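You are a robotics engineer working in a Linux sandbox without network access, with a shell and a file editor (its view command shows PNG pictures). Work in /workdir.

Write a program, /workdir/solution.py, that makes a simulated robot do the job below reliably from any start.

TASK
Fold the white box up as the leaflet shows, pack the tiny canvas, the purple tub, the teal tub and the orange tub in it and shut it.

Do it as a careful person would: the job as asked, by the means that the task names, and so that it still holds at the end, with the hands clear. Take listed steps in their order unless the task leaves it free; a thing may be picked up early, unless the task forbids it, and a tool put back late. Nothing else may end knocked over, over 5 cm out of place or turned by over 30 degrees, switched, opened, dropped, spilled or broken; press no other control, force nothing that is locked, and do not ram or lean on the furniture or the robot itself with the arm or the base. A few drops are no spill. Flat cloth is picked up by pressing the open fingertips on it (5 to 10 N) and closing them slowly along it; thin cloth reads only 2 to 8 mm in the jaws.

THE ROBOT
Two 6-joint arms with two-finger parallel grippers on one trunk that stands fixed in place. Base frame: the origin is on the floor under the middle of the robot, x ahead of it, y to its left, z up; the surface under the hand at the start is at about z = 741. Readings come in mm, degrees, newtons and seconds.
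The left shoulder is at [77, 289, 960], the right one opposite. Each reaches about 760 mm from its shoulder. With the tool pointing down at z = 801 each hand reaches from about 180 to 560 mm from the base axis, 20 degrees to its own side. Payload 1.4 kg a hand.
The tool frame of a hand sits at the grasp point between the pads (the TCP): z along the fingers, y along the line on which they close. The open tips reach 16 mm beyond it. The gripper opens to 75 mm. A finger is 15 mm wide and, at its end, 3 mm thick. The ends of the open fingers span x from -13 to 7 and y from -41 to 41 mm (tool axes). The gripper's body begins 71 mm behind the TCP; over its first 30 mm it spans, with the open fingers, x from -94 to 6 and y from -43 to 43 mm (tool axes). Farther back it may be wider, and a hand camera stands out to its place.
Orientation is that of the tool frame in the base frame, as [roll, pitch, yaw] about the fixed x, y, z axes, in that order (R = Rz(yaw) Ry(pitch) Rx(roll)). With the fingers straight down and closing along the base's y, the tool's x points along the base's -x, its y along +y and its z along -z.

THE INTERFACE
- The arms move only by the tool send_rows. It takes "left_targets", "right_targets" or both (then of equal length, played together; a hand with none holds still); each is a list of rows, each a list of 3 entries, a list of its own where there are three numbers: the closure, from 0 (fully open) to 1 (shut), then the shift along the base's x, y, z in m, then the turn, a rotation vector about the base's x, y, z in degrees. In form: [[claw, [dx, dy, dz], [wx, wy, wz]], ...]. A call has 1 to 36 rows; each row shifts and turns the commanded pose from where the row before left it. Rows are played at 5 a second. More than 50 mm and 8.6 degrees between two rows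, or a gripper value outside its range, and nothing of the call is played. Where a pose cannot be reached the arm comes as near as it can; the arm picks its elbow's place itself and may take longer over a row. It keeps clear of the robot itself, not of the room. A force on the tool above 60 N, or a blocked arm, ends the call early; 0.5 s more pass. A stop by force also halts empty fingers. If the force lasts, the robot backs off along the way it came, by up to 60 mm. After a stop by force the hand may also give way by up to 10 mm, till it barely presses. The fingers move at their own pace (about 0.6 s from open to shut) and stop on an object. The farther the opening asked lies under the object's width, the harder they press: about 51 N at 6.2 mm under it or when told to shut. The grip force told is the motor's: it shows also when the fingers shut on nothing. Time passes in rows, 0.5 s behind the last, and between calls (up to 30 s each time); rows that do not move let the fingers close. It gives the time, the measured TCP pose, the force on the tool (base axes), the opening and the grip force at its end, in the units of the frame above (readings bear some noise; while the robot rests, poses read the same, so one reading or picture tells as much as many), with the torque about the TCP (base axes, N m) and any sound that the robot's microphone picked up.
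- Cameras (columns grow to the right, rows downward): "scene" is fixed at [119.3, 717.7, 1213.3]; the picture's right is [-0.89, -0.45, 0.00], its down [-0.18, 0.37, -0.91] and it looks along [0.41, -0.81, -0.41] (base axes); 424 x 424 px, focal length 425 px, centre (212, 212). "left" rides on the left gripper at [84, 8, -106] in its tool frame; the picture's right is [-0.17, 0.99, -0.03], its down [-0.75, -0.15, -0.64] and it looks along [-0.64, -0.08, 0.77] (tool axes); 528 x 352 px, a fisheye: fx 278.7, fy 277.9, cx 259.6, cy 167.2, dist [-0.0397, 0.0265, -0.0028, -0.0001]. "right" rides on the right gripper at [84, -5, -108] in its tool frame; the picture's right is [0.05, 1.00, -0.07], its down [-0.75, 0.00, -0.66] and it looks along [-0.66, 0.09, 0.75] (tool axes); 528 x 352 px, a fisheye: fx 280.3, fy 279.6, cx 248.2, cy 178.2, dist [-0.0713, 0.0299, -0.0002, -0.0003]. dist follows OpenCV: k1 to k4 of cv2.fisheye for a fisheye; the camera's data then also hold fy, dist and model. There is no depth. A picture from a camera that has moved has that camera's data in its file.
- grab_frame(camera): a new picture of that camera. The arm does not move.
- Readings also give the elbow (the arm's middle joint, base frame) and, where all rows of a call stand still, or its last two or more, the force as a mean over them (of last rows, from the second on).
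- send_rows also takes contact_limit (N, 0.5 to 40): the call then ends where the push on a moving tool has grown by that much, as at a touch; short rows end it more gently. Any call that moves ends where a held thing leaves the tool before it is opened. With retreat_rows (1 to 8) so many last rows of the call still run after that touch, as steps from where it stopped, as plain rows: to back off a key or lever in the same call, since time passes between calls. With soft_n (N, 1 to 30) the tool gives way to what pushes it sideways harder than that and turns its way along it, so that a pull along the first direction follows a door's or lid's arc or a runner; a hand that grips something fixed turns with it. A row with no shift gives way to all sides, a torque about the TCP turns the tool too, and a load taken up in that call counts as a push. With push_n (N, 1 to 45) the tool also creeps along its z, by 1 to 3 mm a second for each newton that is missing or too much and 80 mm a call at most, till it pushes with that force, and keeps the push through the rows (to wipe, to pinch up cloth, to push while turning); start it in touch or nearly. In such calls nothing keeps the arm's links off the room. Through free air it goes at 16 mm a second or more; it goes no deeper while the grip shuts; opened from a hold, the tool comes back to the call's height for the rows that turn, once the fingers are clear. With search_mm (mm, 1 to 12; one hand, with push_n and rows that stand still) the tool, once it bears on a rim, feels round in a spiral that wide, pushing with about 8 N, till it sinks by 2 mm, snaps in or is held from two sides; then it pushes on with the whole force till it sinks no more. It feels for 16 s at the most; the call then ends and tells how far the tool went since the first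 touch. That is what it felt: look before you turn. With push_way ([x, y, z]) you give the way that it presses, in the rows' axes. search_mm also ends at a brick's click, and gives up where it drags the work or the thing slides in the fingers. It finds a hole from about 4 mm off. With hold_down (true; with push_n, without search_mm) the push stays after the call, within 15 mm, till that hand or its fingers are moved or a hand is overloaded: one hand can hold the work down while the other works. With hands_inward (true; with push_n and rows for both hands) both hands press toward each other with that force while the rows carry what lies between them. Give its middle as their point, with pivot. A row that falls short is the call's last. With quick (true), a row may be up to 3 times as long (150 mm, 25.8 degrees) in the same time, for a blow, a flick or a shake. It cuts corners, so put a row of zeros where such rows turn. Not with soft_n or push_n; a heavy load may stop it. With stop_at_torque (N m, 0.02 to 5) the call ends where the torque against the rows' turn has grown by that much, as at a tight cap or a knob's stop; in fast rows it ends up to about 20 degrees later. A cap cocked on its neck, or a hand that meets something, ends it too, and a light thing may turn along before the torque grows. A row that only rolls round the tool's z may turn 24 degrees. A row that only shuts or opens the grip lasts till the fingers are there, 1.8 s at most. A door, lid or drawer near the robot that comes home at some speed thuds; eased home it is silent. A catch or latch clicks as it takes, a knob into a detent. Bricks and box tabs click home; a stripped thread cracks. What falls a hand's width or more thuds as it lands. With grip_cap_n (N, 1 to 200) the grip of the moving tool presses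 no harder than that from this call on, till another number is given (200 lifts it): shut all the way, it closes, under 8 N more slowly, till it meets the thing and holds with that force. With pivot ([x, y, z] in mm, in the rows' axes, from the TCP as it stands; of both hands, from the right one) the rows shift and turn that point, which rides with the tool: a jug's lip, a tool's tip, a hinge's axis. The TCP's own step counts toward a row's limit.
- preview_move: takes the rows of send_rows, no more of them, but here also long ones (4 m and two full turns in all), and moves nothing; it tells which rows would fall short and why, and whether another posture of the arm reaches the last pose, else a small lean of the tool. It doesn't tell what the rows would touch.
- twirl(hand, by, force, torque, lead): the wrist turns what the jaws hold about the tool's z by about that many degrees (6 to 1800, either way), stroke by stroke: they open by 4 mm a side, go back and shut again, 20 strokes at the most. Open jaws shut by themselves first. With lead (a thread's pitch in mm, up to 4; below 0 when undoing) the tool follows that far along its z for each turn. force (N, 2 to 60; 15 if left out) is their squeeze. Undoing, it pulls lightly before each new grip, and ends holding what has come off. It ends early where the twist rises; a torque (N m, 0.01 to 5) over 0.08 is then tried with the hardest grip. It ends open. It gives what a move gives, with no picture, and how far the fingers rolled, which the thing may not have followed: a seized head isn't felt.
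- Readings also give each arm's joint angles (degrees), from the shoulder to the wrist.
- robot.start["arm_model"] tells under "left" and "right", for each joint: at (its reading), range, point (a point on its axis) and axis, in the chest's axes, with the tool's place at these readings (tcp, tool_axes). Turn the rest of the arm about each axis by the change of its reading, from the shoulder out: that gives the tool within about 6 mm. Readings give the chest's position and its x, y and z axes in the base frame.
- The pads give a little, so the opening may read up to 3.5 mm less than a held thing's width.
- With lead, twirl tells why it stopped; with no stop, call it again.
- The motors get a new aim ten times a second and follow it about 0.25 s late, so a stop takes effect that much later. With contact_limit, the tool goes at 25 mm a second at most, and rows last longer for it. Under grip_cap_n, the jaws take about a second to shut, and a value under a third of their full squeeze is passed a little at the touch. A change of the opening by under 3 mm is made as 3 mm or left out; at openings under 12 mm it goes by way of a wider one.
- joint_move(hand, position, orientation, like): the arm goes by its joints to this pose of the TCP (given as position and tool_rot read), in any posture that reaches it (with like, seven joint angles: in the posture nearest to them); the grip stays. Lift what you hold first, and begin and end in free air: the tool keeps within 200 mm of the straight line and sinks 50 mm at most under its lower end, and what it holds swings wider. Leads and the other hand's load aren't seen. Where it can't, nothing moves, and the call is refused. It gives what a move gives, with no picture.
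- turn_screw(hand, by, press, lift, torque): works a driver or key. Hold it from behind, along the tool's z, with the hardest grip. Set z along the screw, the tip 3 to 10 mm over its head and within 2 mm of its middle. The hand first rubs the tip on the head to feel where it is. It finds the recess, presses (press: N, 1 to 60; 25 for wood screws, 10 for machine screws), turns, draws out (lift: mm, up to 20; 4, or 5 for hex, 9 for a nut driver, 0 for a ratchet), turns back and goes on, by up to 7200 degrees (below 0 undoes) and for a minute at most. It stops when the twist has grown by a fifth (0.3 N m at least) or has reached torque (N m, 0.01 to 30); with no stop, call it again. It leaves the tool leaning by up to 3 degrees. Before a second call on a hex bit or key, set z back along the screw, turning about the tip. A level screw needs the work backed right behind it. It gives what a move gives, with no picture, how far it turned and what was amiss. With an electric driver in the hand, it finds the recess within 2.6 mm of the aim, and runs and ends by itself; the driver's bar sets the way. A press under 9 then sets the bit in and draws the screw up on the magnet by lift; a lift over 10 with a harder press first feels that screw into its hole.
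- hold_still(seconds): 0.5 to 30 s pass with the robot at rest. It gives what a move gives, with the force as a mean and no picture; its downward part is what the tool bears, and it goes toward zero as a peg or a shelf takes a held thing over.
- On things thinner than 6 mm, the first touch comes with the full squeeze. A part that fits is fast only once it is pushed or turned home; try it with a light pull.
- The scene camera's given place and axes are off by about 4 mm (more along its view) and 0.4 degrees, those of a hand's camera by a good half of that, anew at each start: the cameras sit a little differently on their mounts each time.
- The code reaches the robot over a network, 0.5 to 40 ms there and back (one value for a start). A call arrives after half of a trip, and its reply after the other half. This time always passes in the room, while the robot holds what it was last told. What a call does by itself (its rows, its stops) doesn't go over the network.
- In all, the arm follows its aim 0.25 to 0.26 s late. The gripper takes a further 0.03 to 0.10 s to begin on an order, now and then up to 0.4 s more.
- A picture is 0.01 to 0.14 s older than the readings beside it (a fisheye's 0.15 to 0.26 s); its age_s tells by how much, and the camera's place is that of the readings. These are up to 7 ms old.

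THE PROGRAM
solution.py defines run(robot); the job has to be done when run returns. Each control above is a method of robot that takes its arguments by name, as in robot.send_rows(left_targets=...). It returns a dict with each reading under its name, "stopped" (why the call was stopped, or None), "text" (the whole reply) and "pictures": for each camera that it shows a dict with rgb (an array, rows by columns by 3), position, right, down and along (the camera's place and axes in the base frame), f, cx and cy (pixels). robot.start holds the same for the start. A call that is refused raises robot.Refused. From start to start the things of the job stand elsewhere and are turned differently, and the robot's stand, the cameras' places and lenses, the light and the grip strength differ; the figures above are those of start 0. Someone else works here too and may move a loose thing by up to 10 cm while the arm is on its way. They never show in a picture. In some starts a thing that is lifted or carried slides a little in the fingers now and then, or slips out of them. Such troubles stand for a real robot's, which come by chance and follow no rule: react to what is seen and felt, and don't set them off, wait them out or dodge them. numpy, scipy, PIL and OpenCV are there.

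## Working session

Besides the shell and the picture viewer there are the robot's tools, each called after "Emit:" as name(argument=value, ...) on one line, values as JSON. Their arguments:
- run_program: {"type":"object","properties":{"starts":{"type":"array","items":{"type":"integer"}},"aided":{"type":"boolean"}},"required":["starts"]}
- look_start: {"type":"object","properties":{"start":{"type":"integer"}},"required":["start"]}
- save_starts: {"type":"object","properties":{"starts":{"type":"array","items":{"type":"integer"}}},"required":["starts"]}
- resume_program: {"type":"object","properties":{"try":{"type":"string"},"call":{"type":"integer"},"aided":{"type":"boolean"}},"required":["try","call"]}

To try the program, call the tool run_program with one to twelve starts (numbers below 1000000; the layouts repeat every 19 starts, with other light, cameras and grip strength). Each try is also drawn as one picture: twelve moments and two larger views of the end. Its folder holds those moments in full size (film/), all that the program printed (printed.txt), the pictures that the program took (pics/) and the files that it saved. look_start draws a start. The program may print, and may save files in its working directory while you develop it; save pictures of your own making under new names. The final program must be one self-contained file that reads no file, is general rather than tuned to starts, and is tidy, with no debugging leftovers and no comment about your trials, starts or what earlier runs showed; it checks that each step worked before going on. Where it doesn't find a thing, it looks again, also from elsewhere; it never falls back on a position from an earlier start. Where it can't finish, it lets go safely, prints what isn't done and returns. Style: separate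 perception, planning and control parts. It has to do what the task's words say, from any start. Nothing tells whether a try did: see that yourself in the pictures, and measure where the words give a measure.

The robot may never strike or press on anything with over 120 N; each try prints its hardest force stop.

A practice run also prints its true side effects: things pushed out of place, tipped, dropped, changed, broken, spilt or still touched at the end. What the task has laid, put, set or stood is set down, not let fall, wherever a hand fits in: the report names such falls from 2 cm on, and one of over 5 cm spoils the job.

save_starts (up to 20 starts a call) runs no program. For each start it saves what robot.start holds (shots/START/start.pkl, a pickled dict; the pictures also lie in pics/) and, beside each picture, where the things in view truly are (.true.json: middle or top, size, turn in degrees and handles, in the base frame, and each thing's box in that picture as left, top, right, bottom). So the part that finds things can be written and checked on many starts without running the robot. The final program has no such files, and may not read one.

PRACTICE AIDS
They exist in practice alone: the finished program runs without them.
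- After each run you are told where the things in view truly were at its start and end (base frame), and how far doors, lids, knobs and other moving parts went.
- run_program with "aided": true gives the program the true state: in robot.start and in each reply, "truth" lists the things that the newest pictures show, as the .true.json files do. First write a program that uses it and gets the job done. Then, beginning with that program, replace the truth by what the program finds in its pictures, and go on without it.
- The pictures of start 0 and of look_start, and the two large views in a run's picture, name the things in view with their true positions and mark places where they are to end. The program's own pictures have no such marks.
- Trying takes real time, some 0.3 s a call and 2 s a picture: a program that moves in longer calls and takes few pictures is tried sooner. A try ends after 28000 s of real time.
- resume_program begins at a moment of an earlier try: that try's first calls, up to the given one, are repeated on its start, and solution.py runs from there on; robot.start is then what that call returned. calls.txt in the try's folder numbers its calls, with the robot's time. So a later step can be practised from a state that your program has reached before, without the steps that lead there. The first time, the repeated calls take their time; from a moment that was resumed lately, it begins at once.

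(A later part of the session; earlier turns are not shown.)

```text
truly, at the end (base frame, mm): white box middle [360.0, 40.0, 738.0], turned 180.0 degrees; tiny canvas middle [487.0, -406.0, 746.0], turned 167.0 degrees; white box inside top [360.0, 39.0, 739.0], turned 180.0 degrees; purple tub middle [402.0, -466.0, 752.0], turned -145.0 degrees; teal tub middle [562.0, 216.0, 752.0], turned 89.0 degrees; orange tub middle [584.0, 98.0, 752.0], turned 78.0 degrees; white box right lid wing middle [256.0, -171.0, 738.0], turned to -0.0 degrees (shut 90.0, open 0.0); white box lid middle [359.0, -168.0, 738.0], turned to 0.0 degrees (shut 90.0, open 0.0); white box lid flap middle [358.0, -255.0, 757.0], turned to 58.1 degrees (shut 90.0, open 0.0); white box wall top middle [360.0, 117.0, 790.0], turned to 88.9 degrees (shut 90.0, open 0.0); white box right back ear middle [301.0, -37.0, 764.0], turned to 90.5 degrees (shut 90.0, open 0.0); white box inner wall middle [360.0, 114.0, 765.0], turned to 90.3 degrees (shut 90.0, open 0.0); white box front wall middle [360.0, 120.0, 764.0], turned to 89.5 degrees (shut 90.0, open 0.0); white box back wall middle [359.0, -66.0, 738.0], turned to -0.0 degrees (shut 90.0, open 0.0); white box left side middle [446.0, 39.0, 764.0], turned to 89.7 degrees (shut 90.0, open 0.0); white box right side middle [274.0, 40.0, 764.0], turned to 89.9 degrees (shut 90.0, open 0.0)
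truly, parts that move: white box back wall turns from 90 (shut) to 0 (open) degrees: -0 at the start, -1.5 to 0.9 on the way, -0 at the end; white box lid turns from 90 (shut) to 0 (open) degrees: 0 at the start, -0.5 to 1.4 on the way, 0 at the end; white box right back ear turns from 90 (shut) to 0 (open) degrees: 0 at the start, -31.2 to 166.1 on the way, 90.5 at the end; white box right lid wing turns from 90 (shut) to 0 (open) degrees: 0 at the start, -0.1 to 3.3 on the way, -0 at the end; white box left back ear turns from 90 (shut) to 0 (open) degrees: 0 at the start, -33.7 to 150.2 on the way, 84.4 at the end; white box left lid wing turns from 90 (shut) to 0 (open) degrees: 0 at the start, 0 to 0.1 on the way, 0.1 at the end; white box right side turns from 90 (shut) to 0 (open) degrees: -0 at the start, -0 to 154.1 on the way, 89.9 at the end; white box left side turns from 90 (shut) to 0 (open) degrees: -0 at the start, -0 to 155 on the way, 89.7 at the end

start 33: the program ran to its end; ended at 1120 s after 681 calls; force stops 0; side effects: none; picture: runs/072_start33/film.png
truly, at the start (base frame, mm): white box middle [350.0, 135.0, 749.0], turned 168.0 degrees; tiny canvas middle [433.0, -238.0, 757.0], turned -144.0 degrees; white box inside top [350.0, 134.0, 750.0], turned 168.0 degrees; purple tub middle [458.0, -75.0, 764.0], turned 113.0 degrees; teal tub middle [520.0, 38.0, 764.0], turned -88.0 degrees; orange tub middle [524.0, 121.0, 764.0], turned 96.0 degrees; white box right side middle [241.0, 159.0, 749.0], turned to -0.0 degrees (shut 90.0, open 0.0); white box back wall middle [328.0, 32.0, 749.0], turned to -0.0 degrees (shut 90.0, open 0.0); white box right back ear middle [219.0, 56.0, 749.0], turned to 0.0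 degrees (shut 90.0, open 0.0); white box front wall middle [373.0, 238.0, 749.0], turned to -0.0 degrees (shut 90.0, open 0.0); white box right front ear middle [264.0, 263.0, 749.0], turned to -0.0 degrees (shut 90.0, open 0.0); white box wall top middle [379.0, 266.0, 749.0], turned to -0.0 degrees (shut 90.0, open 0.0); white box left side middle [460.0, 111.0, 749.0], turned to -0.0 degrees (shut 90.0, open 0.0); white box inner wall middle [385.0, 293.0, 749.0], turned to -0.0 degrees (shut 90.0, open 0.0); white box left back ear middle [437.0, 8.0, 749.0], turned to 0.0 degrees (shut 90.0, open 0.0); white box left front ear middle [482.0, 215.0, 749.0], turned to -0.0 degrees (shut 90.0, open 0.0)
truly, at the end (base frame, mm): white box wall top middle [356.0, 161.0, 802.0], turned to 85.2 degrees (shut 90.0, open 0.0); white box front wall middle [356.0, 163.0, 775.0], turned to 89.5 degrees (shut 90.0, open 0.0); white box lid flap middle [356.0, 155.0, 779.0], turned to 87.5 degrees (shut 90.0, open 0.0); white box inner wall middle [356.0, 158.0, 776.0], turned to 93.9 degrees (shut 90.0, open 0.0); white box back wall middle [356.0, 3.0, 775.0], turned to 87.7 degrees (shut 90.0, open 0.0); white box lid middle [356.0, 78.0, 801.0], turned to 92.4 degrees (shut 90.0, open 0.0); white box right lid wing middle [273.0, 81.0, 781.0], turned to 88.2 degrees (shut 90.0, open 0.0); white box left side middle [442.0, 84.0, 775.0], turned to 89.6 degrees (shut 90.0, open 0.0); white box right side middle [270.0, 83.0, 775.0], turned to 89.6 degrees (shut 90.0, open 0.0); leaflet middle [683.0, -101.0, 881.0], turned -100.0 degrees
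truly, parts that move: white box right side turns from 90 (shut) to 0 (open) degrees: -0 at the start, -0 to 153.3 on the way, 89.6 at the end; white box back wall turns from 90 (shut) to 0 (open) degrees: -0 at the start, -1.4 to 90.5 on the way, 87.7 at the end; white box right back ear turns from 90 (shut) to 0 (open) degrees: 0 at the start, -27.2 to 163.8 on the way, 89.5 at the end; white box front wall turns from 90 (shut) to 0 (open) degrees: -0 at the start, -1.8 to 90.5 on the way, 89.5 at the end; white box right front ear turns from 90 (shut) to 0 (open) degrees: -0 at the start, -26.9 to 157.7 on the way, 89.6 at the end; white box wall top turns from 90 (shut) to 0 (open) degrees: -0 at the start, -0.1 to 88.6 on the way, 85.2 at the end; white box left side turns from 90 (shut) to 0 (open) degrees: -0 at the start, -0 to 152.2 on the way, 89.6 at the end; white box inner wall turns from 90 (shut) to 0 (open) degrees: -0 at the start, -0.1 to 136.1 on the way, 93.9 at the end

start 34: the program ran to its end; ended at 1402 s after 808 calls; force stops 0; side effects: none; picture: runs/072_start34/film.png
truly, at the start (base frame, mm): white box middle [472.0, 23.0, 744.0], turned 175.0 degrees; tiny canvas middle [656.0, 30.0, 752.0], turned -28.0 degrees; white box inside top [472.0, 22.0, 745.0], turned 175.0 degrees; purple tub middle [658.0, -52.0, 758.0], turned 112.0 degrees; teal tub middle [659.0, -138.0, 758.0], turned -110.0 degrees; orange tub middle [662.0, 207.0, 758.0], turned -11.0 degrees; white box right front ear middle [370.0, 138.0, 744.0], turned to -0.0 degrees (shut 90.0, open 0.0); white box right lid wing middle [352.0, -179.0, 744.0], turned to 0.0 degrees (shut 90.0, open 0.0); white box right back ear middle [352.0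, -73.0, 744.0], turned to 0.0 degrees (shut 90.0, open 0.0); white box right side middle [360.0, 32.0, 744.0], turned to -0.0 degrees (shut 90.0, open 0.0); white box lid middle [455.0, -184.0, 744.0], turned to 0.0 degrees (shut 90.0, open 0.0); white box back wall middle [463.0, -83.0, 744.0], turned to -0.0 degrees (shut 90.0, open 0.0); white box front wall middle [481.0, 128.0, 744.0], turned to -0.0 degrees (shut 90.0, open 0.0); white box wall top middle [483.0, 156.0, 744.0], turned to -0.0 degrees (shut 90.0, open 0.0); white box inner wall middle [486.0, 184.0, 744.0], turned to -0.0 degrees (shut 90.0, open 0.0); white box lid flap middle [447.0, -282.0, 744.0], turned to 0.0 degrees (shut 90.0, open 0.0)
truly, at the end (base frame, mm): white box middle [401.0, 317.0, 744.0], turned -178.0 degrees; tiny canvas middle [425.0, 282.0, 754.0], turned 1.0 degrees; white box inside top [401.0, 316.0, 745.0], turned -178.0 degrees; purple tub middle [431.0, 345.0, 760.0], turned 139.0 degrees; teal tub middle [367.0, 343.0, 760.0], turned -69.0 degrees; orange tub middle [354.0, 279.0, 760.0], turned 17.0 degrees; white box right lid wing middle [322.0, 118.0, 794.0], turned to 86.2 degrees (shut 90.0, open 0.0); white box right back ear middle [345.0, 238.0, 770.0], turned to 89.8 degrees (shut 90.0, open 0.0); white box lid flap middle [408.0, 46.0, 825.0], turned to 68.7 degrees (shut 90.0, open 0.0); white box lid middle [406.0, 115.0, 774.0], turned to 22.9 degrees (shut 90.0, open 0.0); white box right side middle [315.0, 315.0, 770.0], turned to 89.9 degrees (shut 90.0, open 0.0); white box back wall middle [404.0, 211.0, 744.0], turned to 0.1 degrees (shut 90.0, open 0.0); white box left lid wing middle [490.0, 122.0, 794.0], turned to 86.6 degrees (shut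 90.0, open 0.0); white box left back ear middle [462.0, 239.0, 770.0], turned to 85.7 degrees (shut 90.0, open 0.0); white box wall top middle [399.0, 394.0, 796.0], turned to 83.5 degrees (shut 90.0, open 0.0); white box inner wall middle [399.0, 391.0, 771.0], turned to 95.7 degrees (shut 90.0, open 0.0)
truly, parts that move: white box right front ear turns from 90 (shut) to 0 (open) degrees: -0 at the start, -23.1 to 157.3 on the way, 89.6 at the end; white box right lid wing turns from 90 (shut) to 0 (open) degrees: 0 at the start, 0 to 154.4 on the way, 86.2 at the end; white box right back ear turns from 90 (shut) to 0 (open) degrees: 0 at the start, -23.2 to 163.8 on the way, 89.8 at the end; white box right side turns from 90 (shut) to 0 (open) degrees: -0 at the start, -0 to 152.5 on the way, 89.9 at the end; white box lid turns from 90 (shut) to 0 (open) degrees: 0 at the start, -50 to 82.8 on the way, 22.9 at the end; white box back wall turns from 90 (shut) to 0 (open) degrees: -0 at the start, -4.5 to 90.5 on the way, 0.1 at the end; white box front wall turns from 90 (shut) to 0 (open) degrees: -0 at the start, -2.7 to 90.5 on the way, 89.5 at the end; white box wall top turns from 90 (shut) to 0 (open) degrees: -0 at the start, -0 to 88.2 on the way, 83.5 at the end

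start 35: the program ran to its end; ended at 1437 s after 815 calls; force stops 2, the hardest at 69 N; side effects: none; picture: runs/072_start35/film.png
truly, at the start (base frame, mm): white box middle [272.0, 103.0, 744.0], turned 180.0 degrees; tiny canvas middle [488.0, -49.0, 751.0], turned 84.0 degrees; white box inside top [272.0, 102.0, 745.0], turned 180.0 degrees; purple tub middle [498.0, 31.0, 758.0], turned -117.0 degrees; teal tub middle [476.0, 125.0, 758.0], turned -47.0 degrees; orange tub middle [506.0, -223.0, 758.0], turned 93.0 degrees; white box left lid wing middle [374.0, -109.0, 744.0], turned to 0.0 degrees (shut 90.0, open 0.0); white box lid flap middle [270.0, -203.0, 744.0], turned to 0.0 degrees (shut 90.0, open 0.0); white box lid middle [271.0, -105.0, 744.0], turned to 0.0 degrees (shut 90.0, open 0.0); white box front wall middle [273.0, 209.0, 744.0], turned to -0.0 degrees (shut 90.0, open 0.0); white box left side middle [384.0, 102.0, 744.0], turned to -0.0 degrees (shut 90.0, open 0.0); white box left front ear middle [385.0, 209.0, 744.0], turned to -0.0 degrees (shut 90.0, open 0.0); white box wall top middle [273.0, 237.0, 744.0], turned to -0.0 degrees (shut 90.0, open 0.0); white box left back ear middle [383.0, -3.0, 744.0], turned to 0.0 degrees (shut 90.0, open 0.0); white box inner wall middle [273.0, 265.0, 744.0], turned to -0.0 degrees (shut 90.0, open 0.0); white box back wall middle [272.0, -3.0, 744.0], turned to -0.0 degrees (shut 90.0, open 0.0)
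truly, at the end (base frame, mm): white box middle [271.0, 151.0, 744.0], turned 157.0 degrees; tiny canvas middle [305.0, 98.0, 753.0], turned -23.0 degrees; purple tub middle [347.0, 175.0, 760.0], turned -104.0 degrees; teal tub middle [331.0, 134.0, 760.0], turned -50.0 degrees; white box left lid wing middle [346.0, 113.0, 818.0], turned to 87.8 degrees (shut 90.0, open 0.0); white box lid middle [264.0, 134.0, 834.0], turned to 65.1 degrees (shut 90.0, open 0.0); white box left side middle [351.0, 116.0, 770.0], turned to 89.0 degrees (shut 90.0, open 0.0); white box lid flap middle [296.0, 209.0, 887.0], turned to -13.7 degrees (shut 90.0, open 0.0); white box left back ear middle [294.0, 56.0, 770.0], turned to 89.3 degrees (shut 90.0, open 0.0); white box left front ear middle [354.0, 199.0, 770.0], turned to 89.6 degrees (shut 90.0, open 0.0); white box wall top middle [302.0, 222.0, 797.0], turned to 83.3 degrees (shut 90.0, open 0.0); white box back wall middle [239.0, 75.0, 770.0], turned to 84.9 degrees (shut 90.0, open 0.0); white box inner wall middle [301.0, 219.0, 771.0], turned to 95.9 degrees (shut 90.0, open 0.0); white box front wall middle [303.0, 224.0, 770.0], turned to 89.5 degrees (shut 90.0, open 0.0); white box right lid wing middle [193.0, 179.0, 818.0], turned to 87.7 degrees (shut 90.0, open 0.0); white box right side middle [192.0, 185.0, 770.0], turned to 89.6 degrees (shut 90.0, open 0.0)
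truly, parts that move: white box left lid wing turns from 90 (shut) to 0 (open) degrees: 0 at the start, 0 to 156 on the way, 87.8 at the end; white box lid flap turns from 90 (shut) to 0 (open) degrees: 0 at the start, -68.5 to 122.5 on the way, -13.7 at the end; white box lid turns from 90 (shut) to 0 (open) degrees: 0 at the start, -50.6 to 95 on the way, 65.1 at the end; white box front wall turns from 90 (shut) to 0 (open) degrees: -0 at the start, -0 to 90.5 on the way, 89.5 at the end; white box left side turns from 90 (shut) to 0 (open) degrees: -0 at the start, -0 to 154.4 on the way, 89 at the end; white box left front ear turns from 90 (shut) to 0 (open) degrees: -0 at the start, -33 to 152.1 on the way, 89.6 at the end; white box wall top turns from 90 (shut) to 0 (open) degrees: -0 at the start, -0.4 to 89.7 on the way, 83.3 at the end; white box left back ear turns from 90 (shut) to 0 (open) degrees: 0 at the start, -33.7 to 151.4 on the way, 89.3 at the end

start 36: the program ran to its end; ended at 1027 s after 640 calls; force stops 0; side effects: none; picture: runs/072_start36/film.png
truly, at the start (base frame, mm): white box middle [394.0, 122.0, 738.0], turned -168.0 degrees; tiny canvas middle [579.0, -180.0, 745.0], turned -136.0 degrees; white box inside top [394.0, 121.0, 739.0], turned -168.0 degrees; purple tub middle [600.0, -79.0, 752.0], turned 132.0 degrees; teal tub middle [607.0, 5.0, 752.0], turned 87.0 degrees; orange tub middle [616.0, 168.0, 752.0], turned -83.0 degrees; white box right lid wing middle [338.0, -107.0, 738.0], turned to 0.0 degrees (shut 90.0, open 0.0); white box front wall middle [371.0, 225.0, 738.0], turned to -0.0 degrees (shut 90.0, open 0.0); white box wall top middle [365.0, 253.0, 738.0], turned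 to -0.0 degrees (shut 90.0, open 0.0); white box right front ear middle [262.0, 202.0, 738.0], turned to -0.0 degrees (shut 90.0, open 0.0); white box inner wall middle [359.0, 280.0, 738.0], turned to -0.0 degrees (shut 90.0, open 0.0); white box right side middle [284.0, 98.0, 738.0], turned to -0.0 degrees (shut 90.0, open 0.0); white box right back ear middle [307.0, -4.0, 738.0], turned to 0.0 degrees (shut 90.0, open 0.0); white box lid middle [437.0, -81.0, 738.0], turned to 0.0 degrees (shut 90.0, open 0.0); white box left front ear middle [480.0, 250.0, 738.0], turned to -0.0 degrees (shut 90.0, open 0.0); white box lid flap middle [458.0, -177.0, 738.0], turned to 0.0 degrees (shut 90.0, open 0.0)
truly, at the end (base frame, mm): white box wall top middle [398.0, 151.0, 790.0], turned to 83.3 degrees (shut 90.0, open 0.0); white box back wall middle [397.0, -6.0, 764.0], turned to 90.0 degrees (shut 90.0, open 0.0); white box front wall middle [398.0, 153.0, 764.0], turned to 89.5 degrees (shut 90.0, open 0.0); white box inner wall middle [398.0, 148.0, 765.0], turned to 95.8 degrees (shut 90.0, open 0.0); white box lid middle [397.0, 70.0, 787.0], turned to 91.6 degrees (shut 90.0, open 0.0); white box right side middle [311.0, 74.0, 764.0], turned to 89.3 degrees (shut 90.0, open 0.0); white box left side middle [484.0, 73.0, 764.0], turned to 89.3 degrees (shut 90.0, open 0.0); leaflet middle [777.0, -110.0, 869.0], turned -89.0 degrees
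truly, parts that move: white box right lid wing turns from 90 (shut) to 0 (open) degrees: 0 at the start, 0 to 160.5 on the way, 90 at the end; white box front wall turns from 90 (shut) to 0 (open) degrees: -0 at the start, -0.2 to 90.5 on the way, 89.5 at the end; white box wall top turns from 90 (shut) to 0 (open) degrees: -0 at the start, -1.4 to 88.1 on the way, 83.3 at the end; white box right front ear turns from 90 (shut) to 0 (open) degrees: -0 at the start, -29.4 to 157.5 on the way, 89.6 at the end; white box inner wall turns from 90 (shut) to 0 (open) degrees: -0 at the start, -0.1 to 127.6 on the way, 95.8 at the end; white box right side turns from 90 (shut) to 0 (open) degrees: -0 at the start, -0 to 153.3 on the way, 89.3 at the end; white box right back ear turns from 90 (shut) to 0 (open) degrees: 0 at the start, -30.1 to 164.2 on the way, 89.6 at the end; white box lid turns from 90 (shut) to 0 (open) degrees: 0 at the start, -51.6 to 91.6 on the way, 91.6 at the end

start 37: the program ran to its end; ended at 1821 s after 1070 calls; force stops 0; side effects: none; picture: runs/072_start37/film.png
truly, at the start (base frame, mm): white box middle [315.0, 19.0, 732.0], turned 176.0 degrees; tiny canvas middle [576.0, -160.0, 739.0], turned 78.0 degrees; white box inside top [315.0, 18.0, 733.0], turned 176.0 degrees; purple tub middle [505.0, -183.0, 746.0], turned 8.0 degrees; teal tub middle [545.0, 184.0, 746.0], turned -16.0 degrees; orange tub middle [508.0, -88.0, 746.0], turned 115.0 degrees; white box front wall middle [322.0, 125.0, 732.0], turned to -0.0 degrees (shut 90.0, open 0.0); white box wall top middle [324.0, 153.0, 732.0], turned to -0.0 degrees (shut 90.0, open 0.0); white box inner wall middle [326.0, 181.0, 732.0],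 turned to -0.0 degrees (shut 90.0, open 0.0); white box right front ear middle [211.0, 133.0, 732.0], turned to -0.0 degrees (shut 90.0, open 0.0); white box left front ear middle [434.0, 118.0, 732.0], turned to -0.0 degrees (shut 90.0, open 0.0); white box right side middle [203.0, 27.0, 732.0], turned to -0.0 degrees (shut 90.0, open 0.0); white box left side middle [427.0, 12.0, 732.0], turned to -0.0 degrees (shut 90.0, open 0.0); white box lid middle [301.0, -188.0, 732.0], turned to 0.0 degrees (shut 90.0, open 0.0); white box right lid wing middle [198.0, -185.0, 732.0], turned to 0.0 degrees (shut 90.0, open 0.0); white box back wall middle [308.0, -86.0, 732.0], turned to -0.0 degrees (shut 90.0, open 0.0)
truly, at the end (base frame, mm): white box middle [342.0, 64.0, 732.0], turned -178.0 degrees; white box left lid wing middle [424.0, 67.0, 782.0], turned to 89.7 degrees (shut 90.0, open 0.0); white box lid middle [342.0, 55.0, 801.0], turned to 80.4 degrees (shut 90.0, open 0.0); white box left side middle [427.0, 67.0, 758.0], turned to 91.5 degrees (shut 90.0, open 0.0); white box lid flap middle [338.0, 149.0, 828.0], turned to -15.4 degrees (shut 90.0, open 0.0); white box wall top middle [339.0, 141.0, 784.0], turned to 85.0 degrees (shut 90.0, open 0.0); white box back wall middle [345.0, -17.0, 758.0], turned to 86.9 degrees (shut 90.0, open 0.0); white box inner wall middle [339.0, 138.0, 759.0], turned to 94.2 degrees (shut 90.0, open 0.0); white box front wall middle [338.0, 143.0, 758.0], turned to 89.5 degrees (shut 90.0, open 0.0); white box right lid wing middle [259.0, 60.0, 782.0], turned to 89.3 degrees (shut 90.0, open 0.0); white box right side middle [256.0, 60.0, 758.0], turned to 89.6 degrees (shut 90.0, open 0.0); leaflet middle [745.0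, -62.0, 864.0], turned -89.0 degrees
truly, parts that move: white box front wall turns from 90 (shut) to 0 (open) degrees: -0 at the start, -1.4 to 90.5 on the way, 89.5 at the end; white box wall top turns from 90 (shut) to 0 (open) degrees: -0 at the start, -0 to 89 on the way, 85 at the end; white box inner wall turns from 90 (shut) to 0 (open) degrees: -0 at the start, -0.1 to 130.8 on the way, 94.2 at the end; white box right front ear turns from 90 (shut) to 0 (open) degrees: -0 at the start, -30.8 to 158.1 on the way, 89.6 at the end; white box left front ear turns from 90 (shut) to 0 (open) degrees: -0 at the start, -27.9 to 149.8 on the way, 89.6 at the end; white box right side turns from 90 (shut) to 0 (open) degrees: -0 at the start, -0 to 154.7 on the way, 89.6 at the end; white box left side turns from 90 (shut) to 0 (open) degrees: -0 at the start, -0 to 154 on the way, 91.5 at the end; white box lid turns from 90 (shut) to 0 (open) degrees: 0 at the start, -50.9 to 95.1 on the way, 80.4 at the end
```

```bash
cd /workdir/dev && wc -l ../src/* && for s in 25 35 37 34; do echo "=== $s"; W=400 ./F 72 $s | head -30; done
```

```text
   100 ../src/a_geom.py
   162 ../src/b_arm.py
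   155 ../src/c_box.py
   116 ../src/d_control.py
   365 ../src/e_sight.py
   121 ../src/f_things.py
   114 ../src/g_plan.py
   129 ../src/h_layout.py
   161 ../src/i_folds.py
   653 ../src/j_job.py
  2076 total
=== 25
== 25
fold_lid_flaps #425 t711 | s118 364,68/-1 | * flap r 0 0 52 | s121 364,68/-1 | s124 361,73/-1 flap=20 | SEARCHBOX | s127 354,101/1 flap=31(+3) | s130 352,110/1 flap=57 | s133 352,110/1 | draw l fs 380,65 lean 0,0,0 room66 | s136 384,67/0 | s139 384,67/0 | * nw r -16 24 48 | s142 384,67/0 | s145 387,66/1 nw=26 | s148 386,64/0 nw=88 | * fw r 16 0 56 | s151 386,64/0 | s154 382,63/0 fw=20 | s157 372,6
shut #664 t1100 | s183 368,68/-3 | s186 368,68/-3 | s189 368,72/-2 e-1,4 back=90(-3) lid=52(+3) fbe=90(-7) | s192 367,89/-2 back=82 lid=53(+46) flap=60(+31) | !! shut: the lid does not stay shut | SEARCHBOX | s195 367,89/-2 back=82(-6) lid=53(+7) fw=93(-37) nw=88(-11) | s198 367,89/-2 back=82(-7) lid=53(+7) fw=93(-37) nw=88(-11) | draw l fs 380,65 lean 0,0,0 room66 | SEARCHBOX | lost 201 | !! shut
GAVE UP
=== 35
== 35
shut #617 t1028 | s172 367,66/-0 | s175 367,66/-0 | s178 368,72/-1 back=90(-3) lid=52(+3) | s181 368,92/0 back=83(-6) lid=58(+6) flap=60(+30) | !! shut: the lid does not stay shut | SEARCHBOX | s184 368,92/0 back=83(-8) lid=58(+8) fbe=89(-6) fw=88(-9) nbe=89(-6) nw=88(-12) | s187 368,92/0 back=83(-8) lid=58(+8) fbe=89(-7) fw=88(-9) nbe=89(-7) nw=88(-12) | draw l fs 370,65 lean 0,0,0 room122 | SEAR
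GAVE UP
=== 37
== 37
shut #614 t1015 | s179 377,65/0 | s182 377,65/0 | s185 380,71/1 back=90 lid=51 fbe=90(-6) | s188 380,87/2 back=83(-5) lid=56(+5) flap=58(+34) | !! shut: the lid does not stay shut | SEARCHBOX | s191 380,87/2 back=83(-6) lid=56(+7) fw=90(-29) nw=90(-7) | s194 380,87/2 back=83(-6) lid=56(+7) fw=90(-29) | draw l fs 380,65 lean 0,0,0 room80 | SEARCHBOX | s197 358,73/-1 nw=89(+19) | draw l fs 380,65 le
GAVE UP
=== 34
== 34
make_room #36 t65 | teal r36 666,-136>624,-280 c4 off 4,-2,0 | oran l36 666,209>612,224 c4 off 0,1,0 | purp r45 663,-50>552,-340 c4 off 12,-2,0 e-6,0 | tiny l45 659,32>528,-4 c4 off 3,-1,2 | SEARCH tiny canvas | tiny r24 528,-4>468,-388 c2 off 63,383,2 | tiny r24 532,-2>468,-388 c2 off -1,0,0
shut #693 t1120 | s187 397,64/-1 | s190 397,64/-1 | s193 398,71/-1 back=90 lid=51(+3) | SEARCHBOX | s196 392,181/1 back=48 lid=38 flap=69(+26) | !! shut: the lid does not stay shut | SEARCHBOX | s199 392,181/1 nbe=90(-7) | s202 392,181/1 nbe=90(-7) | draw l fs 395,65 lean 0,0,0 room40 | SEARCHBOX | s205 396,64/-0 back=10(+80) lid=35(+55) nw=86(-22) | s208 396,64/-0 back=10(+83) lid=35(+52) flap=69
GAVE UP
```

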